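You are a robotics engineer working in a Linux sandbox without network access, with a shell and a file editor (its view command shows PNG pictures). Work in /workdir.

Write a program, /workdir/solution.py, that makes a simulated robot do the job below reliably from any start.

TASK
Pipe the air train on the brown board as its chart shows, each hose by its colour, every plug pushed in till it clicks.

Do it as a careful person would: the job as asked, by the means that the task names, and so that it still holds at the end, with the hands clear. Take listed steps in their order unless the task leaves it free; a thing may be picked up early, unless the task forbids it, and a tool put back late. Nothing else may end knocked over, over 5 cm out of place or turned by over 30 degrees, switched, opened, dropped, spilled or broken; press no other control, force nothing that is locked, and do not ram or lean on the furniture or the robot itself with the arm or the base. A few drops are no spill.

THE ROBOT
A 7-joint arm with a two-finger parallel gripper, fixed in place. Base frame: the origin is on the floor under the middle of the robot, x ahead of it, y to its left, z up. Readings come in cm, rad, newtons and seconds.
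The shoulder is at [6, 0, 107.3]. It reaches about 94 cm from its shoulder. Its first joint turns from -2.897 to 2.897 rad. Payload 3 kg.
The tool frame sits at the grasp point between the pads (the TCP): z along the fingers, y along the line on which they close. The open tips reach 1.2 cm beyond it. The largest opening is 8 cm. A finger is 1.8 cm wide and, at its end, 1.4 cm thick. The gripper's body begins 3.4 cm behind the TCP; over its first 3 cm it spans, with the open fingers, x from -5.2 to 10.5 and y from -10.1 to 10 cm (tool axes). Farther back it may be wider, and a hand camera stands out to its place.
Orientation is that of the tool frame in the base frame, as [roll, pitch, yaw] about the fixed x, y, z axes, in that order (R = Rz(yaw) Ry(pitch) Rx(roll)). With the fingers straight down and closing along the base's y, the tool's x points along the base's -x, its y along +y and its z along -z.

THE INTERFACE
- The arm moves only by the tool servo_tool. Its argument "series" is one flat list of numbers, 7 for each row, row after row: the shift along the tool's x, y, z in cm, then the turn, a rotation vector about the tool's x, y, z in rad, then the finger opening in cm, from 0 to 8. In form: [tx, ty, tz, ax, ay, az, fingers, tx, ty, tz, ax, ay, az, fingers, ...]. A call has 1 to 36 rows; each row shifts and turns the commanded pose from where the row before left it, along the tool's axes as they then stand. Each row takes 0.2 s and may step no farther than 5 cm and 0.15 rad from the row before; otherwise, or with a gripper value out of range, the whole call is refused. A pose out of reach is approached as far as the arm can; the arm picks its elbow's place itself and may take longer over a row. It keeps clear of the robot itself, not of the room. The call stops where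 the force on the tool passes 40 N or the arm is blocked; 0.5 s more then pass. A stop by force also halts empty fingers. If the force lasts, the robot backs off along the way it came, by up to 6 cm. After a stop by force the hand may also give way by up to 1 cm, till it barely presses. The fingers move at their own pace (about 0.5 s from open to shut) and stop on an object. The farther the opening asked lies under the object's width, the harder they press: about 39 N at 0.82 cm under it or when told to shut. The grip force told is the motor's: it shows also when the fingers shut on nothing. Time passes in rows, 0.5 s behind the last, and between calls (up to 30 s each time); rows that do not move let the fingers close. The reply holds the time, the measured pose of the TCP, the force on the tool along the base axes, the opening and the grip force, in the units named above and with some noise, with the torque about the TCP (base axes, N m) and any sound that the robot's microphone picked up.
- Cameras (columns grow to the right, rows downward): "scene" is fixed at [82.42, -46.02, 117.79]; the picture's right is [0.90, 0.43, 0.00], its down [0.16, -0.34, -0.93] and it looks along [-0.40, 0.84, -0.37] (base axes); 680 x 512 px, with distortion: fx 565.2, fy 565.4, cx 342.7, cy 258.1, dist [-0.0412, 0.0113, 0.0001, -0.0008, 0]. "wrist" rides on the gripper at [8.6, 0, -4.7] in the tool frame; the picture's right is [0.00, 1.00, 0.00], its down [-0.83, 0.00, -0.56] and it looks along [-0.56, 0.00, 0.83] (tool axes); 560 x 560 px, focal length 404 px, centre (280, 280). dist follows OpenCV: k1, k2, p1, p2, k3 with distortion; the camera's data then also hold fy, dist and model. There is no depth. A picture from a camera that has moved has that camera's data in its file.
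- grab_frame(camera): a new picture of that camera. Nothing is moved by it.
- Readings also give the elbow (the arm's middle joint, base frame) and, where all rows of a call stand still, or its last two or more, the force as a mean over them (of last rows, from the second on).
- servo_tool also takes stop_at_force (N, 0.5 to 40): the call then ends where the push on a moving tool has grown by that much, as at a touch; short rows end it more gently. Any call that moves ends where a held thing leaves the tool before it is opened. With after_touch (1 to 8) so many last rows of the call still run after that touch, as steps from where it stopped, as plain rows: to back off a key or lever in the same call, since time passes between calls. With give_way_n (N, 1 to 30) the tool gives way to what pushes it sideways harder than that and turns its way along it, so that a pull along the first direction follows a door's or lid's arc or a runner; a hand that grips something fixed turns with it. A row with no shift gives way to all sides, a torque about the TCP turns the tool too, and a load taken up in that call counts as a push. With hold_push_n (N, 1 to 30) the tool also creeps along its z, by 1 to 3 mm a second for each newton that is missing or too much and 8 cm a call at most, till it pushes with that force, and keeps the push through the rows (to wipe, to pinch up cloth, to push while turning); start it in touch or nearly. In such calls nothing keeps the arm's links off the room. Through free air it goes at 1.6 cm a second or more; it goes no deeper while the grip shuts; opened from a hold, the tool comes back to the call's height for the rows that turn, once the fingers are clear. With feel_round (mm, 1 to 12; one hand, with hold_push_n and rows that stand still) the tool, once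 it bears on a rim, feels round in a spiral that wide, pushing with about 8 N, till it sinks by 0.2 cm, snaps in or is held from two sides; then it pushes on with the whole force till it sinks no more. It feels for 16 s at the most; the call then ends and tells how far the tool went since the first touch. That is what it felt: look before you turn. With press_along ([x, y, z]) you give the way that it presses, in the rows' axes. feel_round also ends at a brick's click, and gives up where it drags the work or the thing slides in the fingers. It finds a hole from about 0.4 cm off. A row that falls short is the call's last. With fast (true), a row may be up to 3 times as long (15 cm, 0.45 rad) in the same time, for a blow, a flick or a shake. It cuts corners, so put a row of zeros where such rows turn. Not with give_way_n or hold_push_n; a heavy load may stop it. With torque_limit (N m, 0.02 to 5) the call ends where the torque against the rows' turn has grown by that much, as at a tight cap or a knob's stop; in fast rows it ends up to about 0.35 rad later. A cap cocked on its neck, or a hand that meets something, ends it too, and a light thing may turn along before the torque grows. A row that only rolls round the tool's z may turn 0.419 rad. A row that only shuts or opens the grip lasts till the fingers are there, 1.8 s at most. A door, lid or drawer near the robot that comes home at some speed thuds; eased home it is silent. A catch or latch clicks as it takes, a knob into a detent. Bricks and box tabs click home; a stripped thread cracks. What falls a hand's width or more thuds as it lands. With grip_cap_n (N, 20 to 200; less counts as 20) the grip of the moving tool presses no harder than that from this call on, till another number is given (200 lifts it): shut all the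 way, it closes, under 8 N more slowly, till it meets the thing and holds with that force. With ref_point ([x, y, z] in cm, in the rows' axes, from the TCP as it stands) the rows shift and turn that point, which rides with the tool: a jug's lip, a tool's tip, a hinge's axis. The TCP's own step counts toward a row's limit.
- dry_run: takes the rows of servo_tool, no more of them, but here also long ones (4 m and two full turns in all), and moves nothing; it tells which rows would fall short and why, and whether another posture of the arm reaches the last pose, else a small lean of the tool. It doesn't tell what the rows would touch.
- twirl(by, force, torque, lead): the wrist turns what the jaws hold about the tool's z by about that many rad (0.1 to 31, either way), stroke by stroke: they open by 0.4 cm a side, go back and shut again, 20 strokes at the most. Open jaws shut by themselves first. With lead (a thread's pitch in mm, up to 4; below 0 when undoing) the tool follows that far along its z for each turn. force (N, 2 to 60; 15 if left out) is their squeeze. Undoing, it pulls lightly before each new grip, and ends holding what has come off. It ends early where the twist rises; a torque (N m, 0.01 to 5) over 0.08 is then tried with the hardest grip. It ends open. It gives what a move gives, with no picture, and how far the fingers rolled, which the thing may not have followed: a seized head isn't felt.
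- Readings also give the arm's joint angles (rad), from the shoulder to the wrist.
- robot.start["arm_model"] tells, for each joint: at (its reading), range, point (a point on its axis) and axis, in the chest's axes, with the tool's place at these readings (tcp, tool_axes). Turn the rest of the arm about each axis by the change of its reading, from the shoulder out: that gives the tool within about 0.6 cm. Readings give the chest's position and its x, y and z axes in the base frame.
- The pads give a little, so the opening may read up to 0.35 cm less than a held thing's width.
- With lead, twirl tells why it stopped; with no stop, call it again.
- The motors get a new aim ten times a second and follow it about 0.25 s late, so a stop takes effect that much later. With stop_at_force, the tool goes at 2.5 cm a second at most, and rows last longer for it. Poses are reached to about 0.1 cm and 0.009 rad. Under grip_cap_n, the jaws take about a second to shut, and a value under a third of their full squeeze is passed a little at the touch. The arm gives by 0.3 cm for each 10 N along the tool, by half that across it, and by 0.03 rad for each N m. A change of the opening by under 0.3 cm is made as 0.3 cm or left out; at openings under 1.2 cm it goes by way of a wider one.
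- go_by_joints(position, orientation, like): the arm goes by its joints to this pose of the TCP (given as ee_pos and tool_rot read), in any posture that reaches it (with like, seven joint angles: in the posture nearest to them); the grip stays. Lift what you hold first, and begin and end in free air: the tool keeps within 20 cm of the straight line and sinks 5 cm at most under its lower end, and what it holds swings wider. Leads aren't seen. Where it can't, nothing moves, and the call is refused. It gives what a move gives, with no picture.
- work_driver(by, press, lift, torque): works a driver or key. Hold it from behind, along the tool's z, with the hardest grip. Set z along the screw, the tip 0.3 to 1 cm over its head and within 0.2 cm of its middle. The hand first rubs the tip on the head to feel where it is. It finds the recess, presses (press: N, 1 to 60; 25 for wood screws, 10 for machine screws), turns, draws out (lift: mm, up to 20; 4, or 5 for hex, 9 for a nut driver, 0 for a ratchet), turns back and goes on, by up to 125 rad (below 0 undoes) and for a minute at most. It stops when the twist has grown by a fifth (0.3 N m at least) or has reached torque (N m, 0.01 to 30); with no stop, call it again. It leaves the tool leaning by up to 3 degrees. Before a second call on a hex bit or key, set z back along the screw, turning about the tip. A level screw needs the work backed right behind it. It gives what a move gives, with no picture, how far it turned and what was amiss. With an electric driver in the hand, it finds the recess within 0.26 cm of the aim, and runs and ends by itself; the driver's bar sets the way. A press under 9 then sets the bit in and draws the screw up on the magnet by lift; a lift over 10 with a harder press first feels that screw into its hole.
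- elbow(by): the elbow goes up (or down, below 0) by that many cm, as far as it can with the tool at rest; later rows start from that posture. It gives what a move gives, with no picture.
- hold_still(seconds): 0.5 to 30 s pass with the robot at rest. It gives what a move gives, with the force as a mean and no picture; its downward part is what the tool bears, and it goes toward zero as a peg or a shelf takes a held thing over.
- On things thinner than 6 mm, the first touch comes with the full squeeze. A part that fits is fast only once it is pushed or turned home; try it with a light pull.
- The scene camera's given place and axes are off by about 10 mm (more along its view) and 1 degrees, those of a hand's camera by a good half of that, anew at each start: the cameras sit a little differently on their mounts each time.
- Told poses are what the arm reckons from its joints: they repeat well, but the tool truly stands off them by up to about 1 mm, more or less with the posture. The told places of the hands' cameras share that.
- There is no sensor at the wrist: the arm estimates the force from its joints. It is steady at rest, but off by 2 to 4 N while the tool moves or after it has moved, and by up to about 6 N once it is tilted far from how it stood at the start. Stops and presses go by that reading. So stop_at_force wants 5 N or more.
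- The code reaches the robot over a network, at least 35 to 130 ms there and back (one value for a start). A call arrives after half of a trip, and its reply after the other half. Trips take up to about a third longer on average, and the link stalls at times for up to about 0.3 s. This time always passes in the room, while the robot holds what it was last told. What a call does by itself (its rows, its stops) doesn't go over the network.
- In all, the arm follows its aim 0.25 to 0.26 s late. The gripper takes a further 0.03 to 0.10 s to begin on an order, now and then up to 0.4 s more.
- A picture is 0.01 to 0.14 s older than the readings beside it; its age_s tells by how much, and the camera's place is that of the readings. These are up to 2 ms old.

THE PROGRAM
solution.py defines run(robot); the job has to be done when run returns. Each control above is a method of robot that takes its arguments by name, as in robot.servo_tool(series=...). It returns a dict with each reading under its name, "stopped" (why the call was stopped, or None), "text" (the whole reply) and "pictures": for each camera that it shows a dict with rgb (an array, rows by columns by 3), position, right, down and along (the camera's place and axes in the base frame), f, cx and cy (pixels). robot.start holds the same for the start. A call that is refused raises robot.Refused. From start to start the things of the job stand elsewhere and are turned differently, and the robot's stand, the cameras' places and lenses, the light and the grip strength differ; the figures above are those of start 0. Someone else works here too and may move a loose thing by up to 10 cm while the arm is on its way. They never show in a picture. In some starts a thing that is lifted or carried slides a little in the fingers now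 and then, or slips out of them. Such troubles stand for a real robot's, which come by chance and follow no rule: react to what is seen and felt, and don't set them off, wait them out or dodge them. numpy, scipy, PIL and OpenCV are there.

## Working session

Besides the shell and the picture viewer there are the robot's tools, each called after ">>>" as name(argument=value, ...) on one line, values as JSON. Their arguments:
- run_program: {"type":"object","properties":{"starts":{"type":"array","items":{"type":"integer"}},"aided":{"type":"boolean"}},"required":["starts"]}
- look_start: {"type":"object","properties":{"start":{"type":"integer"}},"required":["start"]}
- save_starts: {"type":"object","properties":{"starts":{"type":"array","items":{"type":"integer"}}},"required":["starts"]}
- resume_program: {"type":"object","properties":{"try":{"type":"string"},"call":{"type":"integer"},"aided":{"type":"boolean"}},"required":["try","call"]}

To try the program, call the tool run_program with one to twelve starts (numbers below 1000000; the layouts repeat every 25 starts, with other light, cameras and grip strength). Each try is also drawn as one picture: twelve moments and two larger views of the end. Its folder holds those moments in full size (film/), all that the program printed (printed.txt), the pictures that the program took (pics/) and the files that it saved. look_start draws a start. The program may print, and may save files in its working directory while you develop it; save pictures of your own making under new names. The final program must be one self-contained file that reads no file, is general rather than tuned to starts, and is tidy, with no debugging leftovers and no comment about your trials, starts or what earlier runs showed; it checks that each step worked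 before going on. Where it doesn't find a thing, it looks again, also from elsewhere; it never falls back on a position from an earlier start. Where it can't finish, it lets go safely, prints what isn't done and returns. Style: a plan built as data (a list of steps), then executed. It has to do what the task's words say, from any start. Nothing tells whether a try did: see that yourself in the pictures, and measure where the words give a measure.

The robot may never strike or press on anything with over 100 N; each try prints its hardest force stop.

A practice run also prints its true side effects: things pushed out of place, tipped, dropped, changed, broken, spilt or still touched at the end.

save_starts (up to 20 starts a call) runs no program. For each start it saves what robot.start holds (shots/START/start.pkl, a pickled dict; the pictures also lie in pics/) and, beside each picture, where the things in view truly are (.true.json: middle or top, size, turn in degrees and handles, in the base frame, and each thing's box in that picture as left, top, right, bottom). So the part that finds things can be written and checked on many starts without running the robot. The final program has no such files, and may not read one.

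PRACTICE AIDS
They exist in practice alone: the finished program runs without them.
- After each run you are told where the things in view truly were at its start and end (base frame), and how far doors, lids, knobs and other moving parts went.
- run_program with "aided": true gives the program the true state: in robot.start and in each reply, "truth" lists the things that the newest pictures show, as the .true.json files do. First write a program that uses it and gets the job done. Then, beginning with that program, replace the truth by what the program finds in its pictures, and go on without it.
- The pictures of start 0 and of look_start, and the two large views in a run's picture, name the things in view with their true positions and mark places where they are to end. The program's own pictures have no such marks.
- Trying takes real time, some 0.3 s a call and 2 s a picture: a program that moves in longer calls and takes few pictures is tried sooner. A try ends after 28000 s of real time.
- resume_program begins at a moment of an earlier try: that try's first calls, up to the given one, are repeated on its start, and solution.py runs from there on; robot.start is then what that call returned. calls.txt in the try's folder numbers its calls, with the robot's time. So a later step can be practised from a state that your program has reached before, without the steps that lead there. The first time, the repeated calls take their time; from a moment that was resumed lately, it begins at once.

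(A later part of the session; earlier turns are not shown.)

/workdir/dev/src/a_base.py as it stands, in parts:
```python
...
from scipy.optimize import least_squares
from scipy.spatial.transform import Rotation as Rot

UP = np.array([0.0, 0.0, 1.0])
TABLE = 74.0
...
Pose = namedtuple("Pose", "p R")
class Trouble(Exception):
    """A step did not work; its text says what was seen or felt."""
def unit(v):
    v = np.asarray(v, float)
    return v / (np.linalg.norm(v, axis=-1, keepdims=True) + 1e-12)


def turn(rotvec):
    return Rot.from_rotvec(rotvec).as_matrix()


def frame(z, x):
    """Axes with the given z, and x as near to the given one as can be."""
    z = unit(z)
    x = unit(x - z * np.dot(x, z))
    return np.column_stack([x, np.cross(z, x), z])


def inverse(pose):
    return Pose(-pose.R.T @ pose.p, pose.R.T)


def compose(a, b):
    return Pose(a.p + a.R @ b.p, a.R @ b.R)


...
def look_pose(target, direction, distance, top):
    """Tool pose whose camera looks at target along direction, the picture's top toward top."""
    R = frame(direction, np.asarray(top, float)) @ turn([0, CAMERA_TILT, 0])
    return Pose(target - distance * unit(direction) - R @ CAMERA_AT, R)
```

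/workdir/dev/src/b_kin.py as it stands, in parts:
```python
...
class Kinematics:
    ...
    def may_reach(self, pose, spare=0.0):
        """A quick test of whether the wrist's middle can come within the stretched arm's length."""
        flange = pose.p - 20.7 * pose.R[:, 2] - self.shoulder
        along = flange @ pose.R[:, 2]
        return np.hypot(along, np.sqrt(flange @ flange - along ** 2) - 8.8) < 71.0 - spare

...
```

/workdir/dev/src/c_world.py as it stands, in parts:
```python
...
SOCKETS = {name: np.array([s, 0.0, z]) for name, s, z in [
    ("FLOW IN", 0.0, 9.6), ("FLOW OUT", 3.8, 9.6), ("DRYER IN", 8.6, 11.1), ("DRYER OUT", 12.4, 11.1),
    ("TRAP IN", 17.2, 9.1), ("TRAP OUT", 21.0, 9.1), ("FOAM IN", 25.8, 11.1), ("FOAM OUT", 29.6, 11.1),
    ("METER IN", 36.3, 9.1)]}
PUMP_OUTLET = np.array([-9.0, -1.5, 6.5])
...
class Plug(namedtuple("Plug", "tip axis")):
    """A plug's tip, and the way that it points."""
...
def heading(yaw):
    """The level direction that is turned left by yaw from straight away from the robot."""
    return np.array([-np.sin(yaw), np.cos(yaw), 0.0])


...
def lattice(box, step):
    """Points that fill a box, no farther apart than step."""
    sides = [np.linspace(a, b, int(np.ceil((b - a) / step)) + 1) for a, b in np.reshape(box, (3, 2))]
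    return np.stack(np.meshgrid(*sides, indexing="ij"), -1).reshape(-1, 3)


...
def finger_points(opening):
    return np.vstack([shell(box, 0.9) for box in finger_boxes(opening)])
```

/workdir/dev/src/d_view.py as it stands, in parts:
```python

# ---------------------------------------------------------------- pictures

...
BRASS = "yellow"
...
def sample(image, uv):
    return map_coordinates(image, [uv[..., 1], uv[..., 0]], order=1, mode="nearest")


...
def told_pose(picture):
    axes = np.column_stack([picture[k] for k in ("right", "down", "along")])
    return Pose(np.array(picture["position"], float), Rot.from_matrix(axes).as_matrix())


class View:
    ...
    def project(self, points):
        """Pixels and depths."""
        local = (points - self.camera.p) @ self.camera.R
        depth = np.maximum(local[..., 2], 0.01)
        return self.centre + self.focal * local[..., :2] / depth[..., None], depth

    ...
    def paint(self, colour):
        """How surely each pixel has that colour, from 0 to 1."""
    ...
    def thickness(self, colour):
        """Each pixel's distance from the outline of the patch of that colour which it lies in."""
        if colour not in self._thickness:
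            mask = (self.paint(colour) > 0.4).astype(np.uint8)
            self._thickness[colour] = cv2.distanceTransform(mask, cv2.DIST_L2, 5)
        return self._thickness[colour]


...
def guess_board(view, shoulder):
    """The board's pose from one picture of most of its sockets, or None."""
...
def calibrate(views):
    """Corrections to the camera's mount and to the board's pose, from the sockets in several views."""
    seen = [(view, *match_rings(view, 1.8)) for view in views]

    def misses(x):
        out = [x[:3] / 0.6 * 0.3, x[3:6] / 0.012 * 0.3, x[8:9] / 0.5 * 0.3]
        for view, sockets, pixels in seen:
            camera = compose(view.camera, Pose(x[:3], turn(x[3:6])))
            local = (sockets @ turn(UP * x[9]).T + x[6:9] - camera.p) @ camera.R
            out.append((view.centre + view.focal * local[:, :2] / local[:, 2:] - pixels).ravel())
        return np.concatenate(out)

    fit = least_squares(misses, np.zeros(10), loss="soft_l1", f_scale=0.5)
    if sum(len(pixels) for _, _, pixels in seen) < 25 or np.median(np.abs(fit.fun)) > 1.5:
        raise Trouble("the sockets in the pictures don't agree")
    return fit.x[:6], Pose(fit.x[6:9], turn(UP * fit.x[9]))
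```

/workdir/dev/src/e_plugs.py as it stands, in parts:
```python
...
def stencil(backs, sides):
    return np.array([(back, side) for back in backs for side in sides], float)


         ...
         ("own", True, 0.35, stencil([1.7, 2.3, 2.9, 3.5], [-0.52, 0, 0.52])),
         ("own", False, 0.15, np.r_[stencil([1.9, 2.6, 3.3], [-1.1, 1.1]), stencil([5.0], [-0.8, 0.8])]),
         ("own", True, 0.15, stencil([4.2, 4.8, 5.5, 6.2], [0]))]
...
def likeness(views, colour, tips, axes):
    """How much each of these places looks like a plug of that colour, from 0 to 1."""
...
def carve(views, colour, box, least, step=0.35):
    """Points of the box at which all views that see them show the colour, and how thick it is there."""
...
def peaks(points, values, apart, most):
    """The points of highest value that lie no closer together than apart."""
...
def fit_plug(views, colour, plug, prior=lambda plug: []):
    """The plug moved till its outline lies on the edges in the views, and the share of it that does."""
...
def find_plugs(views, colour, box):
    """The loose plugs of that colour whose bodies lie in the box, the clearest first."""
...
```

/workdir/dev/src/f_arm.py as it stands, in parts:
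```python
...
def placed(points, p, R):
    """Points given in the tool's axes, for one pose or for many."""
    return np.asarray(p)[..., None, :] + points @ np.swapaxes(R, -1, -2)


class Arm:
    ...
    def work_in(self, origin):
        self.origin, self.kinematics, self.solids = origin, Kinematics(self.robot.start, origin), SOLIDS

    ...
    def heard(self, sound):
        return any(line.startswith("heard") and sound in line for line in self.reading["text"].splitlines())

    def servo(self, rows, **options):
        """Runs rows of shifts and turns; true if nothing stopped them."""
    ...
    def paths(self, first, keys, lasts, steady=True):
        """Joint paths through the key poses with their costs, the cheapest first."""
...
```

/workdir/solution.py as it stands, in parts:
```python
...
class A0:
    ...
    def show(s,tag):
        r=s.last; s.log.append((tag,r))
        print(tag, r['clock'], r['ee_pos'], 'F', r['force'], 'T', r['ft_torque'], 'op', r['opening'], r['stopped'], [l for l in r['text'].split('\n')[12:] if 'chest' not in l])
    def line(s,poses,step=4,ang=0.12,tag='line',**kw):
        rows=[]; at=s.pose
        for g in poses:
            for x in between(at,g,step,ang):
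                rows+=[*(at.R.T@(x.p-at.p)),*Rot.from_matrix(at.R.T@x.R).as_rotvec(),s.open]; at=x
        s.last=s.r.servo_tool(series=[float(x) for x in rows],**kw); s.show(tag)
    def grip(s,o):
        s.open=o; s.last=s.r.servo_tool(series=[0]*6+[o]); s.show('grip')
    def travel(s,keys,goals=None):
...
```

```bash
cd /workdir && cat >> dev/src/e_plugs.py <<'EOF'


def find_hose(views, colour, box):
    """Points of the hose of that colour: the large connected pieces of what all views show."""
    points, _ = carve(views, colour, box, 0.12, 0.4)
    points = points[gap(points, CHART_STAND) > 0.3]
    if colour == "black":
        points = points[(gap(points, OPAQUE + COLUMNS + [BOARD]) > 1.5) & (points[:, 1] > TABLE_TOP[2] + 1.5)]
    elif colour == BRASS:
        rings = np.linalg.norm(points[:, None] - np.array(list(SOCKETS.values())), axis=2).min(1)
        points = points[(gap(points, COLUMNS) > 0.4) & (rings > 1.3)]
    if len(points) < 30:
        return points[:0]
    tree = cKDTree(points)
    _, piece = connected_components(tree.sparse_distance_matrix(tree, 1.5, output_type="coo_matrix"))
    sizes = np.bincount(piece)
    return points[sizes[piece] >= max(30, 0.25 * sizes.max())]


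def stretches(points):
    """Middles and directions of the plain stretches of a hose."""
    tree, out = cKDTree(points), []
    for seed in peaks(points, -points[:, 2], 1.2, 60):
        near = points[tree.query_ball_point(points[tree.query_ball_point(seed, 0.9)].mean(0), 1.5)]
        if len(near) > 8:
            middle, lying = near.mean(0), near[:, 2].min() < 0.5 and near[:, 2].mean() < 0.9
            spreads, directions = np.linalg.eigh(np.cov((near * [1, 1, not lying]).T))
            if spreads[2] > 2.5 * spreads[1]:
                out.append((np.r_[middle[:2], HOSE_RADIUS] if lying else middle, directions[:, 2]))
    return out


def pieces_seen(view, colour, points):
    """Into how many pieces the things that lie over a hose cut its picture."""
    _, labels = cv2.connectedComponents((view.paint(colour) > 0.3).astype(np.uint8))
    uv, _, clear = view.sight(points)
    hits = np.bincount(labels[tuple(uv[clear].round().astype(int).T[::-1])], minlength=1)
    return int((hits[1:] >= 4).sum())
EOF
cat > dev/src/g_grasp.py <<'EOF'


# ---------------------------------------------------------------- choosing grasps and places

# A plug is gripped slantwise, so that the same grip serves on the table and over a socket.
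GRIP_BACK, GRIP_DEPTH, SLANT = 3.35, 0.85, np.radians(45)
HELD = Plug(np.array([GRIP_BACK - GRIP_DEPTH, 0, GRIP_BACK + GRIP_DEPTH]) / np.sqrt(2), unit([1, 0, 1]))
# With one plug upright, the hose stands as an arch and its other plug hangs this far aside and lower.
HANG_ASIDE, HANG_LOWER = 5.8, 5.8
SLOTS = [(left[1] + right[0]) / 2 for left, right in zip(HEADS, HEADS[1:])]

Grasp = namedtuple("Grasp", "pose way opening")


def grasp_at(point, axis, way, slant, depth, opening, camera=1):
    """The hand comes along way, leans by slant toward axis, and closes across both."""
    way = unit(way - axis * (way @ axis))
    R = frame(np.sin(slant) * axis + np.cos(slant) * way, camera * (np.cos(slant) * axis - np.sin(slant) * way))
    pose = Pose(point - depth * way, R)
    lowest = placed(finger_points(opening), *pose)[:, 2].min()
    return Grasp(Pose(pose.p + UP * np.clip(0.1 - lowest, 0, 0.3), R), way, opening)


def plug_grasp(plug, way, slant, opening):
    return grasp_at(plug.at(GRIP_BACK), plug.axis, way, slant, GRIP_DEPTH, opening)


def grasp_room(grasp, solids):
    """How far the hand keeps from the solids while it comes in; the fingertips may skim the table."""
    p = grasp.pose.p - np.multiply.outer([0, 3, 6], grasp.way)
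    fingers, palm = placed(finger_points(grasp.opening), p[:2], grasp.pose.R), placed(PALM, p, grasp.pose.R)
    if fingers[..., 2].min() < 0.05:
        return -1.0
    return min(gap(fingers + 0.5 * UP * (fingers[..., 2:] < 1), solids).min() + 0.4, gap(palm, solids).min())


def clutter(grasp, points):
    """How many of the points the hand would come down on or pinch."""
    local = (points - grasp.pose.p) @ grasp.pose.R
    local = local[np.linalg.norm(local, axis=1) < 14]
    jaws = (-0.9, 0.9, -grasp.opening / 2 - 1.4, grasp.opening / 2 + 1.4, -3.4, 1.2)
    boxes = [jaws, (-2, 2, -10, 10, -9, -3.4), (7.2, 10.5, -1.5, 1.5, -7.8, -4.8)]
    way = grasp.way @ grasp.pose.R
    return int(np.any([gap(local + back * way, boxes) < 0.1 for back in (0, 1, 2, 4)], axis=0).sum())


def apart_from(points, middle, axis, radius):
    """The points that aren't on the stretch of hose or plug through middle."""
    along = (points - middle) @ axis
    return points[(np.linalg.norm(points - middle - np.outer(along, axis), axis=1) > radius) | (np.abs(along) > 5)]


def ways_onto(axis):
    """Directions from which a hand might come onto something with this axis, each with a cost."""
    usual = -UP if abs(axis[2]) < 0.75 else heading(0)
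    usual = unit(usual - axis * (usual @ axis))
    return [(turn(axis * np.radians(roll)) @ usual, abs(roll) / 15)
            for roll in (0, 10, -10, 20, -20, 35, -35, 50, -50, 70, -70, 90, -90)]


def upright(held, yaw, tip):
    """The tool pose that holds the plug tip down at that place, the hand facing along the heading."""
    R = frame(-UP, -heading(yaw)) @ frame(held.axis, np.array([1.0, 0, -1])).T
    return Pose(tip - R @ held.tip, R)


def hanging_place(socket, yaw, side):
    """Where the other plug's middle comes to hang, side being 1 for the hand's right."""
    return SOCKETS[socket] + side * HANG_ASIDE * heading(yaw - np.pi / 2) + (1 - HANG_LOWER) * UP


def hanging_cost(socket, other, yaw, side):
    """How awkward it is to leave the hose's other end hanging there."""
    s, d, _ = hanging_place(socket, yaw, side)
    cost = 3.0 * (side * (SOCKETS[other][0] - SOCKETS[socket][0]) < 0) - 0.2 * (SOCKETS[socket][2] - 11.1)
    if s < HEADS[-1][1] + 1:
        pressed = max(0.0, d + 4.4)
        resting = SOCKETS[socket][0] + side * 4.6
        slot = any(min(s, resting) - 1 < x < max(s, resting) + 1 for x in SLOTS) or s < HEADS[0][0]
        cost += pressed * (2.0 if slot and d > -3.3 else 0.4)
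    return cost
EOF
cat > dev/src/h_job.py <<'EOF'


# ---------------------------------------------------------------- the job

# What the chart shows. The black hose's other end is fixed to the pump.
CHART = {"red": ("FLOW OUT", "FOAM IN"), "yellow": ("FOAM OUT", "TRAP IN"), "blue": ("DRYER OUT", "FLOW IN"),
         "green": ("TRAP OUT", "METER IN"), "black": ("DRYER IN",)}

# Views as (turned left, sloping down) in degrees, the best first.
FROM_ABOVE = [(0, 68), (-35, 58), (35, 58), (20, 80), (-20, 80), (60, 60), (-60, 60), (0, 50), (-25, 42), (25, 42)]
FROM_FRONT = [(0, 25), (-28, 25), (28, 25), (-14, 40), (14, 40), (0, 50), (-40, 40), (40, 40)]
STATIONS = [np.array([s, d, 0.0]) for s, d in [(-22, -9), (5, -11), (30, -11), (55, -4)]]

Sighting = namedtuple("Sighting", "views points plugs")


class Job:
    def __init__(self, robot):
        self.arm = Arm(robot)
        self.seated = set()
        self.points = {}
        self.hanging = {}
        self.way_back = []

    def free_sockets(self, colour):
        return [socket for socket in CHART[colour] if socket not in self.seated]

    def is_loose(self, colour):
        """Whether neither end of the hose is fast."""
        return len(self.free_sockets(colour)) == 2

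    def obstacles(self):
        """The workplace with the plugs that stand in it."""
        standing = [(s - r, s + r, -r, r, z, z + height) for s, _, z in map(SOCKETS.get, self.seated)
                    for r, height in [(0.8, 2.4), (0.45, 3.4), (0.05, 8.0)]]
        return np.vstack([SOLIDS, *standing])

    # ---- looking

    def look_from(self, pose):
        """A view from that pose, or None where the hand has no room or the arm can't get there."""
        arm = self.arm
        hand = placed(np.vstack([PALM, finger_points(8)]), *pose)
        postures = arm.postures(pose)
        if not postures or gap(hand, np.vstack([arm.solids, *arm.hoses.values()])).min() < 1.5:
            return None
        try:
            arm.travel(pose, postures=postures)
        except Trouble as trouble:
            print("  no view:", trouble)
            return None
        return arm.view()

    def look_round(self, target, angles, distance, count=3):
        self.arm.grip(8.0)
        views = []
        for yaw, slope in np.radians(angles):
            direction = np.cos(slope) * heading(yaw) - np.sin(slope) * UP
            view = self.look_from(look_pose(target, direction, distance, -heading(yaw)))
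            views += [view] if view else []
            if len(views) == count:
                break
        return views

    def find_board(self):
        """Finds the row of sockets, and from it the board's frame and how the hand camera sits."""
        arm = self.arm
        scene, shoulder = arm.robot.start["pictures"]["scene"], arm.kinematics.shoulder
        aim = np.array(scene["position"]) + np.array(scene["along"]) * (TABLE + 6 - scene["position"][2]) / scene["along"][2]
        bearing = np.arctan2(*(aim - shoulder)[1::-1])
        for reach, swing in product((57, 45, 68), (0, -0.4, 0.4, -0.8, 0.8, -1.3, 1.3, -1.8, 1.8)):
            out = heading(bearing + swing - np.pi / 2)
            view = self.look_from(look_pose(np.r_[shoulder[:2], TABLE + 10] + reach * out, 0.35 * out - UP, 38, -out))
            board = view and guess_board(view, shoulder)
            if board:
                arm.work_in(board)
                return
        raise Trouble("the board's sockets are not to be seen")

    def measure_board(self):
        arm, views = self.arm, []
        arm.mount = SAME
        for s, yaw, slope, distance in [(18, 0, 75, 36), (6, -50, 62, 26), (12, 60, 75, 31), (30, 50, 62, 26),
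                                        (24, -60, 75, 31), (28, 0, 42, 24), (18, 0, 50, 32), (7, 0, 42, 24)]:
            views += self.look_round(np.array([s, 0, 10.0]), [(yaw, slope)], distance)
        arm.mount, correction = calibrate(views)
        arm.work_in(compose(arm.origin, correction))

    def find_hoses(self):
        """Notes roughly where each loose hose lies."""
        views = [view for station in STATIONS for view in self.look_round(station, FROM_ABOVE, 38, 2)]
        for colour in CHART:
            self.points[colour] = find_hose(views, colour, (*TABLE_TOP[:3], 22, 0.3, 1.1))
        self.covered = {colour: min(pieces_seen(view, colour, points) or 9 for view in views
                                    if view.sight(points)[2].mean() > 0.9 or view is views[-1])
                        for colour, points in self.points.items() if len(points)}

    def sight(self, colour, views, box):
        points = find_hose(views, colour, box)
        plugs = [plug for plug in find_plugs(views, colour, box) if gap(plug.at(2.6), self.obstacles()) > 0.2]
        return Sighting(views, points, plugs)

    def locate(self, colour):
        """Looks for the hose's loose plugs: first where they were, then everywhere."""
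        if colour in self.hanging:
            s, d, z = self.hanging[colour]
            views = self.look_round(np.array([s, -3.5, z + 2]), FROM_FRONT, 23)
            self.confirm(colour, views)
            seen = self.sight(colour, views, (s - 8, s + 8, -11, 3, 1, 15))
            if seen.plugs:
                return seen
        known = self.points.get(colour, [])
        targets = [known.mean(0) * [1, 1, 0]] if len(known) else []
        targets += sorted(STATIONS, key=lambda station: np.linalg.norm(station - (targets + STATIONS)[0]))
        for target in targets:
            for _ in range(2):
                views = self.look_round(target, FROM_ABOVE, 33)
                box = (target[0] - 24, target[0] + 24, TABLE_TOP[2] - 2, target[1] + 22, 0.3, 14)
                seen = self.sight(colour, views, box)
                if not len(seen.points):
                    break
                middle = np.mean([seen.points.mean(0)] + [plug.tip for plug in seen.plugs[:1]], axis=0) * [1, 1, 0]
                if np.linalg.norm(middle - target) < 9:
                    break
                target = middle
            if seen.plugs or len(seen.points) > 100:
                self.points[colour] = seen.points
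                for other in CHART:
                    if other != colour and len(self.points.get(other, [])):
                        kept = self.points[other][gap(self.points[other], box) > 0]
                        self.points[other] = np.vstack([kept, find_hose(views, other, (*box[:5], 2.7))])
                return seen
        raise Trouble(f"the {colour} hose is not to be seen")

    def confirm(self, colour, views):
        """Checks in the views that the hose's plugs which have clicked still stand in their sockets."""
        for socket in set(CHART[colour]) & self.seated:
            tip = SOCKETS[socket] - PIN_END * UP
            if sum(view.sight(tip + 2.6 * UP)[2] for view in views) and likeness(views, colour, tip, -UP) < 0.55:
                self.seated.discard(socket)
                self.hanging.pop(colour, None)
                raise Trouble(f"the {colour} plug doesn't stand in {socket}")

    # ---- choosing

    def placements(self, colour, held, side):
        """Sockets and headings for the held plug that leave the hand room, each with a cost, the best first."""
        free, obstacles, options = self.free_sockets(colour), self.obstacles(), []
        hand = np.vstack([PALM, finger_points(2.0)])
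        for socket, yaw in product(free, np.radians(np.arange(-50, 51, 10))):
            room = gap(placed(hand, *upright(held, yaw, SOCKETS[socket] - PIN_END * UP)), obstacles).min()
            cost = abs(yaw) * 1.5 + 40 * max(0.0, 0.1 - room)
            if len(free) == 2:
                cost += hanging_cost(socket, free[1 - free.index(socket)], yaw, side)
            options.append((cost, socket, yaw))
        return sorted(options)

    def placement(self, colour, held, side):
        for cost, socket, yaw in self.placements(colour, held, side):
            if all(self.arm.postures(upright(held, yaw, SOCKETS[socket] + shift)) for shift in ([0, 0, -1], [0, -8, 2])):
                return cost, socket, yaw
        raise Trouble(f"the arm can't reach a socket of the {colour} hose")

    def others(self, colour, seen):
        return np.vstack([seen.points] + [points for c, points in self.points.items() if c != colour])

    def choose_grasp(self, colour, seen):
        """The best slanted grasp on a loose plug, with the side on which the rest of the hose lies, or None."""
        obstacles, options = self.obstacles(), []
        for plug in seen.plugs[:len(self.free_sockets(colour))]:
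            side = 0
            if self.is_loose(colour):
                side = 1 if (seen.points.mean(0) - plug.tip) @ np.cross(UP, plug.axis) > 0 else -1
            onward = self.placements(colour, HELD, side)[0][0]
            around = apart_from(self.others(colour, seen), plug.at(2.4), plug.axis, 1.25)
            for (way, cost), slant, opening in product(ways_onto(plug.axis), (45, 49, 39), (3.4, 2.3)):
                grasp = plug_grasp(plug, way, np.radians(slant), opening)
                room = grasp_room(grasp, obstacles) if self.arm.kinematics.may_reach(grasp.pose) else -1
                if room > 0.3 and (count := clutter(grasp, around)) < 8:
                    cost += onward + abs(slant - 45) / 8 + (opening < 3) + 0.6 * count + 2 * max(0.0, 1.2 - room)
                    options.append((cost, plug, grasp, side))
        for cost, plug, grasp, side in sorted(options, key=lambda option: option[0])[:40]:
            if self.arm.postures(grasp.pose) and self.arm.postures(before(grasp)):
                return plug, grasp, side
        return None

    def good_place(self, point, axis):
        """Whether a plug that lay about there could be grasped slantwise, with some leeway."""
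        grasps = [plug_grasp(Plug(np.r_[point[:2], 0.75], turn(UP * twist) @ axis), -UP, SLANT, 3.4)
                  for twist in (0, -0.3, 0.3)]
        return all(self.arm.kinematics.may_reach(before(grasp), 3.0) and grasp_room(grasp, SOLIDS[:-1]) > 1.5
                   and self.arm.postures(grasp.pose) for grasp in grasps)

    def choose_handle(self, colour, seen, tried):
        """Some grasp on the hose or on a plug by which it can be pulled to a better place."""
        obstacles, around, options = self.obstacles(), self.others(colour, seen), []
        handles = [(plug.at(2.7), plug.axis, BODY_RADIUS, 0.0) for plug in seen.plugs]
        for middle, axis in stretches(seen.points):
            to_plug = min([np.linalg.norm(middle - plug.at(2.4)) for plug in seen.plugs], default=5.0)
            if to_plug > 3.5:
                handles.append((middle, axis, HOSE_RADIUS, 1 + to_plug / 8))
        for (middle, axis, radius, cost), skew, slant, camera in product(
                handles, (0, 35, -35), np.radians([0, 25, -25, 48, -48]), (1, -1)):
            cost += abs(slant) * 2 + abs(skew) / 10 + 3 * sum(np.linalg.norm(middle - x) < 3 for x in tried)
            options.append((cost, middle, axis, radius, skew, slant, camera))
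        best = None
        for cost, middle, axis, radius, skew, slant, camera in sorted(options, key=lambda option: option[0]):
            if best and cost > best[0]:
                break
            way = ways_onto(axis)[0][0]
            depth = 1.2 * np.cos(slant) + 0.9 * abs(np.sin(slant)) - min(0.65, middle[2] - 0.1)
            grasp = grasp_at(middle, turn(way * np.radians(skew)) @ axis, way, slant, depth,
                             2 * radius + 1.4 + 0.03 * abs(skew), camera)
            if self.arm.kinematics.may_reach(before(grasp)) and grasp_room(grasp, obstacles) > 0.5:
                cost += 0.5 * clutter(grasp, apart_from(around, middle, axis, radius + 0.5))
                if (not best or cost < best[0]) and self.arm.postures(grasp.pose) and self.arm.postures(before(grasp)):
                    best = cost, middle, grasp
        if not best:
            raise Trouble(f"the hand can't get at the {colour} hose")
        return best[1:]

    def choose_pull(self, colour, seen, handle, grasp):
        """Tool poses that slide the hose, as a whole, to the nearest place that suits a slanted grasp."""
        points = peaks(seen.points, seen.points[:, 2], 1.5, 60)
        if not self.is_loose(colour):
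            points = points[np.linalg.norm(points - handle, axis=1) < 10]
        rest = [p for c, p in self.points.items() if c != colour and len(p)]
        rest = cKDTree(np.vstack(rest)[:, :2]) if rest else None
        options = []
        for angle in np.radians(np.arange(-120, 121, 20)):
            shifts = lattice((-36, 36, -30, 12, 0, 0), 2.0)
            moved = handle + shifts[:, None] + (points - handle) @ turn(UP * angle).T
            fine = (gap(moved * [1, 1, 0], BOARD).min(1) > 1.0) & (gap(moved * [1, 1, 0], CHART_STAND).min(1) > 1.5)
            fine &= (moved[..., 1].min(1) > TABLE_TOP[2] + 2) & (moved[..., 0].max(1) < TABLE_TOP[1] - 4)
            fine &= np.linalg.norm(shifts, axis=1) > 3
            if colour == "black":
                fine &= np.abs(np.linalg.norm(handle + shifts - PUMP_OUTLET, axis=1) - 18) < 6
            costs = np.linalg.norm(moved - points, axis=2).mean(1) + 3 * abs(angle)
            if rest:
                costs += 25 * (rest.query(moved[..., :2], distance_upper_bound=4)[0] < 3).mean(1)
            options += [(cost, angle, shift) for cost, shift in zip(costs[fine], shifts[fine])]
        plugs = [plug for plug in seen.plugs if abs(plug.axis[2]) < 0.5]
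        for _, angle, shift in sorted(options, key=lambda option: option[0]):
            def slide(share):
                spin = turn(UP * angle * share)
                return Pose(handle + shift * share - spin @ handle, spin)

            ends = [plug.moved(slide(1)) for plug in plugs]
            if ends and not any(self.good_place(end.tip, unit(end.axis * [1, 1, 0])) for end in ends):
                continue
            way = [slide(share) for share in np.linspace(0, 1, 6)]
            swept = min(gap(placed(points * [1, 1, 0], *pose), BOARD).min() for pose in way[2:])
            poses = [compose(pose, grasp.pose) for pose in way]
            if swept > 0 and all(grasp_room(Grasp(pose, grasp.way, 1.5), SOLIDS) > 0.4 and self.arm.postures(pose)
                                 for pose in poses[1:]):
                return poses
        raise Trouble(f"there is no better place for the {colour} hose")

    # ---- handling

    def reach_for(self, grasp, onward):
        """Brings the open hand before a grasp, in the posture from which it best goes on through those poses."""
        arm, pose = self.arm, before(grasp)
        lasts = arm.postures(onward[-1])[:4]
        if not lasts:
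            raise Trouble("the arm can't reach where the hose is to go")
        arm.grip(grasp.opening)
        for posture in sorted(arm.postures(pose), key=lambda q: arm.paths(q, [pose, *onward], lasts)[0][1]):
            try:
                return arm.travel(pose, postures=[posture])
            except Trouble as trouble:
                print("  ", trouble)
        raise Trouble("the arm can't get to the hose")

    def close_on(self, grasp, least, most):
        arm = self.arm
        arm.line([Pose(grasp.pose.p - 1.5 * grasp.way, grasp.pose.R)], stop_at_force=12)
        arm.line([grasp.pose], step=0.3, stop_at_force=12)
        if np.linalg.norm(arm.pose.p - grasp.pose.p) > 0.45:
            raise Trouble("the open hand stopped short of its grasp")
        arm.grip(0.0)
        if not least < arm.width < most:
            raise Trouble(f"the fingers closed to {arm.width:.2f} cm")

    def let_go(self, opening, way):
        """Opens the fingers and draws the hand back."""
        self.arm.grip(opening)
        self.way_back = []
        self.arm.line([Pose(self.arm.pose.p - 6 * way, self.arm.pose.R)], step=1.0)

    def pull_clear(self, colour, seen, tried):
        """Slides a hose that lies too far or too hemmed in to a better place."""
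        arm = self.arm
        handle, grasp = self.choose_handle(colour, seen, tried)
        tried.append(handle)
        poses = self.choose_pull(colour, seen, handle, grasp)
        raised = [Pose(pose.p + 2.5 * UP, pose.R) for pose in poses]
        print(f"  pulling the {colour} hose clear")
        self.reach_for(grasp, raised)
        if sample(arm.view().thickness(colour), arm.view().project(handle[None])[0]).max() == 0:
            raise Trouble(f"the {colour} hose is no longer where it was")
        self.close_on(grasp, 0.25, 2.2)
        arm.travel(raised[-1], [raised[:-1]])
        arm.line([Pose(poses[-1].p + (0.2 - min(0.0, 1.0 - handle[2]) * -1) * UP, poses[-1].R)], step=0.5, stop_at_force=10)
        self.points[colour] = placed(seen.points, *compose(poses[-1], inverse(poses[0])))
        self.let_go(grasp.opening, -UP)

    def carry_way(self, grasp, plug, goal):
        """Key poses that take a grasped plug upright, clear of the units, toward the goal."""
        out = Pose(grasp.pose.p - 4 * grasp.way, grasp.pose.R)
        facing = out.R @ [-1, 0, 1] if plug.axis[2] < -0.7 else -plug.axis
        yaw = np.arctan2(-facing[0], facing[1])
        s, d, _ = out.p
        front = -8.5 if plug.axis[2] < -0.7 else -13.0
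        if BOARD[0] - 12 < s < BOARD[1] + 12 or d < front:
            d = np.clip(d, -15.0, front)
        raised = Pose(np.array([s, d, max(goal.p[2], out.p[2])]), upright(plug.moved(inverse(grasp.pose)), yaw, UP).R)
        return [out, raised, Pose(np.array([goal.p[0], min(goal.p[1], front), goal.p[2]]), goal.R)]

    def in_hand(self, colour, view, expected):
        """The held plug in the tool's axes."""
        to_tool = inverse(view.tool)

        def prior(plug):
            plug = plug.moved(to_tool)
            return [plug.at(2.6)[1] / 0.4, *(plug.axis - expected.axis) / 0.03]

        guess = expected.moved(view.tool)
        tips = guess.tip + np.outer(np.linspace(-1.5, 2.0, 36), guess.axis)
        guess = Plug(tips[likeness([view], colour, tips, np.tile(guess.axis, (36, 1))).argmax()], guess.axis)
        plug, _ = fit_plug([view], colour, guess, prior)
        held = plug.moved(to_tool)
        if likeness([view], colour, *plug) < 0.55 or not 2.85 < held.tip @ held.axis < 4.5:
            raise Trouble(f"the {colour} plug doesn't sit right in the fingers")
        return held

    def side_seen(self, colour, view, held, expected):
        """On which side of the hand the hose's other plug hangs."""
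        tip, right = held.moved(view.tool).tip, -view.tool.R[:, 1]
        scores = {}
        for side in (-1, 1):
            tips = tip + lattice((3, 9, -2, 2, -7.5, -3), 0.4) @ np.array([side * right, np.cross(UP, right), UP])
            scores[side] = likeness([view], colour, tips, np.tile(-UP, (len(tips), 1))).max()
        return -expected if scores[-expected] > max(0.7, scores[expected] + 0.1) else expected

    def take(self, colour):
        """Takes a loose plug and holds it upright before its socket. Returns how it is held, and where it goes."""
        arm, tried = self.arm, []
        while not (choice := self.choose_grasp(colour, seen := self.locate(colour))):
            if len(tried) == 4:
                raise Trouble(f"no plug of the {colour} hose can be grasped")
            self.pull_clear(colour, seen, tried)
        plug, grasp, side = choice
        _, socket, yaw = self.placement(colour, HELD, side)
        held = plug.moved(inverse(grasp.pose))
        goal = upright(held, yaw, SOCKETS[socket] + [0, -8.5, 2.5])
        self.reach_for(grasp, self.carry_way(grasp, plug, goal) + [goal])
        view = arm.view()
        if likeness([view], colour, *plug) < 0.55:
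            raise Trouble(f"the {colour} plug is no longer where it was")
        plug, _ = fit_plug(seen.views + [view], colour, plug)
        slant = np.arcsin(held.axis[2])
        grasp = plug_grasp(plug, grasp.way, slant, grasp.opening)
        self.close_on(grasp, 1.2, 1.7)
        held = self.in_hand(colour, arm.view(), plug.moved(inverse(grasp.pose)))
        arm.hoses.pop(colour, None)
        way = self.carry_way(grasp, plug, goal)
        self.way_back = way[1::-1] + [Pose(grasp.pose.p - 0.5 * grasp.way, grasp.pose.R)]
        arm.line(way[:1], step=1.0)
        arm.travel(goal, [way[1:]], load=held.at(np.array([0.0, 2.0])))
        view = arm.view()
        held = self.in_hand(colour, view, held)
        side = side and self.side_seen(colour, view, held, side)
        _, better, turned = self.placement(colour, held, side)
        if (better, turned) != (socket, yaw):
            socket, yaw, goal = better, turned, upright(held, turned, SOCKETS[better] + [0, -8.5, 2.5])
            arm.travel(goal, [[Pose(x.p - [0, 4 * abs(side), 0], x.R) for x in (arm.pose, goal)]])
            held = self.in_hand(colour, arm.view(), held)
        return held, socket, yaw, side

    def push_home(self, colour, held, socket, yaw):
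        """Brings the pin over the hole, finds it, and pushes till the plug clicks."""
        arm, face = self.arm, SOCKETS[socket]

        def depth():
            return face[2] - held.moved(arm.pose).tip[2]

        def press(rows, force, **options):
            arm.servo(rows, hold_push_n=force, press_along=(-UP @ arm.pose.R).tolist(), **options)
            if arm.width < 1.1:
                raise Trouble(f"the {colour} plug left the fingers")
            return arm.heard("snap")

        if not arm.line([upright(held, yaw, face + shift) for shift in ([0, -4, 1.5], [0, 0, 1.2])], step=1.0):
            raise Trouble(f"the way to {socket} was blocked ({arm.reading['stopped']})")
        held = self.in_hand(colour, arm.view(), held)
        for _ in range(2):
            arm.line([upright(held, yaw, face + 0.3 * UP)], step=0.5)
        arm.line([upright(held, yaw, face - 0.7 * UP)], step=0.12, stop_at_force=8)
        for wide in (4, 8):
            if depth() < 0.2:
                press([np.zeros(6)] * 4, 12, feel_round=wide)
                arm.line([upright(held, yaw, held.moved(arm.pose).tip)])
        clicked = arm.heard("snap")
        if depth() < 0.2:
            raise Trouble(f"the pin doesn't find the hole of {socket}")
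        clicked = clicked or press([np.zeros(6)] * 6, 24)
        for pitch, roll in [(3, 0), (-6, 0), (3, 2.5), (0, -5), (6, 2.5), (-12, 0), (15, 0), (-18, 0)]:
            if clicked:
                break
            rock = np.radians(pitch * np.array([0, 1, 0]) + roll * np.cross(held.axis, [0, 1, 0]))
            count = int(np.ceil(np.linalg.norm(rock) / 0.012))
            clicked = press([np.r_[0, 0, 0, rock / count]] * count + [np.zeros(6)] * 2, 28, ref_point=held.at(0.6).tolist())
        if not clicked:
            raise Trouble(f"the {colour} plug doesn't click in {socket}")

    def plug_in(self, colour):
        """Takes one loose plug of the hose and seats it."""
        arm = self.arm
        held, socket, yaw, side = self.take(colour)
        self.push_home(colour, held, socket, yaw)
        self.seated.add(socket)
        self.points.pop(colour, None)
        self.hanging.pop(colour, None)
        ends = [SOCKETS[name] for name in CHART[colour] if name in self.seated] + [PUMP_OUTLET] * (colour == "black")
        if side:
            self.hanging[colour] = hanging_place(socket, yaw, side)
            ends.append(self.hanging[colour])
        low, high = np.min(ends, axis=0), np.max(ends, axis=0)
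        arm.hoses[colour] = (low[0] - 1.5, high[0] + 1.5, low[1] - 2.5, 2.5, 0, high[2] + 18)
        self.let_go(2.1, heading(yaw) - 0.4 * UP)
        print(f"{colour} plug clicked into {socket}")

    def recover(self):
        """After a trouble: puts back what the hand still holds, and clears the hand."""
        arm = self.arm
        if self.way_back and arm.width > 0.3:
            try:
                if arm.pose.p[1] > -5 and abs(arm.pose.p[0] - 18) < 24:
                    arm.line([Pose(arm.pose.p + shift, arm.pose.R) for shift in ([0, 0, 2.5], [0, -9, 3])], step=0.7)
                arm.travel(self.way_back[1], [self.way_back[:1]])
                arm.line(self.way_back[2:], step=0.7, stop_at_force=10)
            except Trouble as trouble:
                print("  while putting back:", trouble)
        if arm.solids is SOLIDS:
            self.let_go(min(8.0, max(arm.opening, arm.width + 1.2)), arm.pose.R[:, 2])

    def inspect(self):
        """Looks along the row and checks every plug."""
        for colour, sockets in CHART.items():
            middle = np.mean([SOCKETS[socket] for socket in sockets], axis=0)
            self.confirm(colour, self.look_round(middle + 2 * UP, FROM_FRONT, 30, 2))

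    def park(self):
        self.arm.grip(8.0)
        self.arm.travel(Pose(np.array([18, -22, 34.0]), frame(-UP, -heading(0))))


def before(grasp):
    return Pose(grasp.pose.p - 6 * grasp.way, grasp.pose.R)


def run(robot):
    job = Job(robot)
    job.find_board()
    job.measure_board()
    job.find_hoses()
    print(job.covered)
    order = ["red", "yellow"] + sorted(["green", "blue"], key=lambda c: job.covered.get(c, 9)) + ["black"]
    for colour in order:
        for attempt in range(5):
            try:
                while job.free_sockets(colour):
                    job.plug_in(colour)
                break
            except Trouble as trouble:
                print("trouble:", trouble)
                job.recover()
    job.inspect()
    job.park()
    print("not done:", [s for c in CHART for s in job.free_sockets(c)])
EOF
python3 - <<'EOF'
s=open('/workdir/dev/src/a_base.py').read()
s=s.replace("from scipy.spatial.transform","from scipy.sparse.csgraph import connected_components\nfrom scipy.spatial import cKDTree\nfrom scipy.spatial.transform")
open('/workdir/dev/src/a_base.py','w').write(s)
s=open('/workdir/dev/src/d_view.py').read()
s=s.replace("return fit.x[:6], Pose","return Pose(fit.x[:3], turn(fit.x[3:6])), Pose")
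open('/workdir/dev/src/d_view.py','w').write(s)
s=open('/workdir/dev/src/e_plugs.py').read()
s=s.replace("stencil([5.0], [-0.8, 0.8])","stencil([4.35, 5.0], [-0.8, 0.8])")
open('/workdir/dev/src/e_plugs.py','w').write(s)
EOF
cat > dev/wrap.py <<'EOF'


# ======== development wrapper (not part of the final program)
import pickle as _pk, time as _tm, traceback as _tb, builtins as _bi
np.set_printoptions(precision=2, suppress=True, linewidth=200)
_LOG = {'views': [], 'events': []}
_OUT = open('dbg.txt', 'w')
_S = {}
def dbg(*a):
    _bi.print('[%5.1f #%d v%d]' % (_S['arm'].reading['clock'] if 'arm' in _S else 0, _S.get('n', 0), len(_LOG['views'])), *a, file=_OUT); _OUT.flush()
def print(*a):
    dbg('>>', *a); _S.setdefault('said', []).append(' '.join(map(str, a)))
class _Spy:
    def __init__(s, r): s._r = r; s.start = r.start; s.Refused = r.Refused
    def __getattr__(s, name):
        f = getattr(s._r, name)
        def g(**kw):
            rep = f(**kw); _S['n'] = _S.get('n', 0) + 1
            if rep.get('truth'): _S['truth'] = rep['truth']
            h = [l for l in rep['text'].split('\n') if l.startswith('heard')]
            if h or rep.get('stopped'): dbg('  ', name, h, (rep.get('stopped') or '')[:90], rep.get('force'), 'w', rep.get('opening'))
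            return rep
        return g
def _wrap(cls, name, after):
    f = getattr(cls, name)
    def g(self, *a, **k):
        t = _tm.process_time(); r = f(self, *a, **k); after(self, r, a, _tm.process_time() - t); return r
    setattr(cls, name, g)
def _tr(colour):
    o = _S['arm'].origin
    return [(o.R.T @ (np.array(t['centre']) - o.p)).round(1).tolist() for t in _S.get('truth', []) if t['name'] == colour + ' hose plug']
def _state(job): return dict(seated=set(job.seated), points=dict(job.points), hanging=dict(job.hanging), hoses=dict(job.arm.hoses), origin=tuple(job.arm.origin), mount=tuple(job.arm.mount), offsets=[tuple(x) for x in job.arm.camera_offsets[-5:]], n=_S.get('n'), v=len(_LOG['views']), q=job.arm.joints)
def _v(s, v, a, t):
    _S['arm'] = s; v.index = len(_LOG['views']); _LOG['views'].append(dict(camera=tuple(v.camera), tool=tuple(v.tool), opening=v.opening, origin=tuple(s.origin), truth=_S.get('truth'), f=v.focal))
_wrap(Arm, 'view', _v)
_wrap(Job, 'measure_board', lambda s, r, a, t: dbg('board', s.arm.origin.p, 'shoulder', s.arm.kinematics.shoulder, 'mount', s.arm.mount.p))
def _sg(s, r, a, t):
    _LOG['events'].append(('sight', a[0], [v.index for v in r.views], a[2], _state(s)))
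    dbg('sight', a[0], [v.index for v in r.views], len(r.points), [(p.at(2.4).round(1).tolist(), p.axis.round(2).tolist()) for p in r.plugs], 'truth', _tr(a[0]), '%.1fs' % t)
_wrap(Job, 'sight', _sg)
_wrap(Job, 'choose_grasp', lambda s, r, a, t: dbg('grasp', r and (r[0].at(2.4), 'way', r[1].way, 'slant %.0f' % np.degrees(np.arcsin(r[0].axis @ r[1].pose.R[:, 2])), r[1].opening, 'side', r[2]), '%.1fs' % t))
_wrap(Job, 'choose_handle', lambda s, r, a, t: dbg('handle', r[0], 'z', r[1].pose.R[:, 2], 'x', r[1].pose.R[:, 0], '%.1fs' % t))
_wrap(Job, 'choose_pull', lambda s, r, a, t: dbg('pull', r[-1].p - r[0].p, 'turn %.0f' % np.degrees(Rot.from_matrix(r[-1].R @ r[0].R.T).as_rotvec()[2]), '%.1fs' % t))
def _ih(s, r, a, t):
    _LOG['events'].append(('held', a[0], a[1].index, tuple(a[2]), tuple(r)))
    dbg('held', a[0], r.tip, 'th %.1f' % np.degrees(np.arctan2(r.axis[2], r.axis[0])), 'ay %.1f' % np.degrees(r.axis[1]), 'w', s.arm.width)
_wrap(Job, 'in_hand', _ih)
def _tk(s, r, a, t): _S['ins'] = r; dbg('placement', r[1], 'yaw %.0f' % np.degrees(r[2]), 'side', r[3], s.arm.joints)
_wrap(Job, 'take', _tk)
def _sv(s, r, a, t):
    if _S.get('ins') and s.opening == 0:
        held = Plug(*[e for e in _LOG['events'] if e[0] == 'held'][-1][4]); p = held.moved(s.pose); x = p.tip - SOCKETS[_S['ins'][1]]
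        if x[2] < 0.15: dbg('    tip', x, 'tilt', np.degrees(p.axis[:2]).round(1), 'F', (np.array(s.reading['force']) @ s.origin.R).round(0))
    elif s.opening: _S['ins'] = None
_wrap(Arm, 'servo', _sv)
_run = run
def run(robot):
    try: _run(_Spy(robot))
    except Exception: dbg(_tb.format_exc()); _S.setdefault('said', []).append('CRASH ' + _tb.format_exc()[-300:])
    _pk.dump(_LOG, open('log.pkl', 'wb'))
    _bi.print(' | '.join(x for x in _S.get('said', []) if 'clicked into' not in x)[-700:])
EOF
cat > dev/build.sh <<'EOF'
#!/bin/sh
cd /workdir; cat dev/src/[a-z]_*.py > solution.py; [ "$1" = final ] || cat dev/wrap.py >> solution.py; python3 -m py_compile solution.py && wc -l solution.py
EOF
chmod +x dev/build.sh; dev/build.sh
```

```text
1387 solution.py
```

>>> run_program(starts=[0], aided=true)

```text
start 0: the program ran to its end; ended at 2263 s after 1756 calls; force stops 3, the hardest at 40 N; side effects: none; picture: runs/016_start0/film.png
truly, at the start (base frame, cm): blue air hose middle [80.5, 24.2, 74.5]; blue hose plug middle [71.1, 16.7, 74.8], turned 25.0 degrees; blue hose plug middle [69.5, 22.2, 74.7], turned -93.0 degrees; red air hose middle [25.3, 37.2, 74.4]; red hose plug middle [35.7, 31.5, 74.7], turned 43.0 degrees; red hose plug middle [32.0, 28.3, 74.7], turned 42.0 degrees; yellow air hose middle [50.7, 21.1, 74.4]; yellow hose plug middle [39.4, 24.6, 74.7], turned -125.0 degrees; yellow hose plug middle [42.4, 28.4, 74.7], turned -127.0 degrees; green air hose middle [73.0, 17.6, 75.2]; green hose plug middle [72.5, 6.1, 74.8], turned -1.0 degrees; green hose plug middle [68.9, 8.0, 74.9], turned -17.0 degrees; black air hose middle [23.8, 64.0, 76.9]; black hose plug middle [12.1, 59.5, 74.7], turned -55.0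 degrees
truly, at the end (base frame, cm): blue air hose middle [39.8, 47.7, 96.2]; blue hose plug middle [44.0, 41.7, 86.1], turned 95.0 degrees; blue hose plug middle [35.2, 50.5, 84.6], turned 47.0 degrees; red air hose middle [2.6, 56.7, 69.1]; red hose plug middle [16.5, 52.5, 74.8], turned 73.0 degrees; red hose plug middle [2.9, 56.7, 53.2], turned 81.0 degrees; yellow air hose middle [48.0, 31.6, 90.6]; yellow hose plug middle [56.1, 29.6, 86.1], turned 95.0 degrees; yellow hose plug middle [47.7, 29.9, 76.3], turned 78.0 degrees; green air hose middle [54.2, 27.3, 91.0]; green hose plug middle [55.3, 26.3, 77.5], turned -83.0 degrees; green hose plug middle [60.5, 25.8, 84.3], turned -72.0 degrees; black air hose middle [34.5, 53.0, 92.4]; black hose plug middle [41.3, 44.4, 86.1], turned 47.0 degrees
n hose clear | trouble: a move ended early (the force on the tool passed its limit at 40 N (the readings are from after the stop); the commanded pose is now the measured one) | trouble: the green plug doesn't stand in METER IN |   pulling the green hose clear | trouble: the arm finds no clear way to its next pose |   pulling the blue hose clear | trouble: the blue hose is no longer where it was |   pulling the blue hose clear |   pulling the blue hose clear |   pulling the blue hose clear |   pulling the blue hose clear |   pulling the black hose clear |   no view: a move was refused (it found no way there; nothing moved) | not done: ['FLOW OUT', 'FOAM IN', 'TRAP IN', 'TRAP OUT', 'METER IN']
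```

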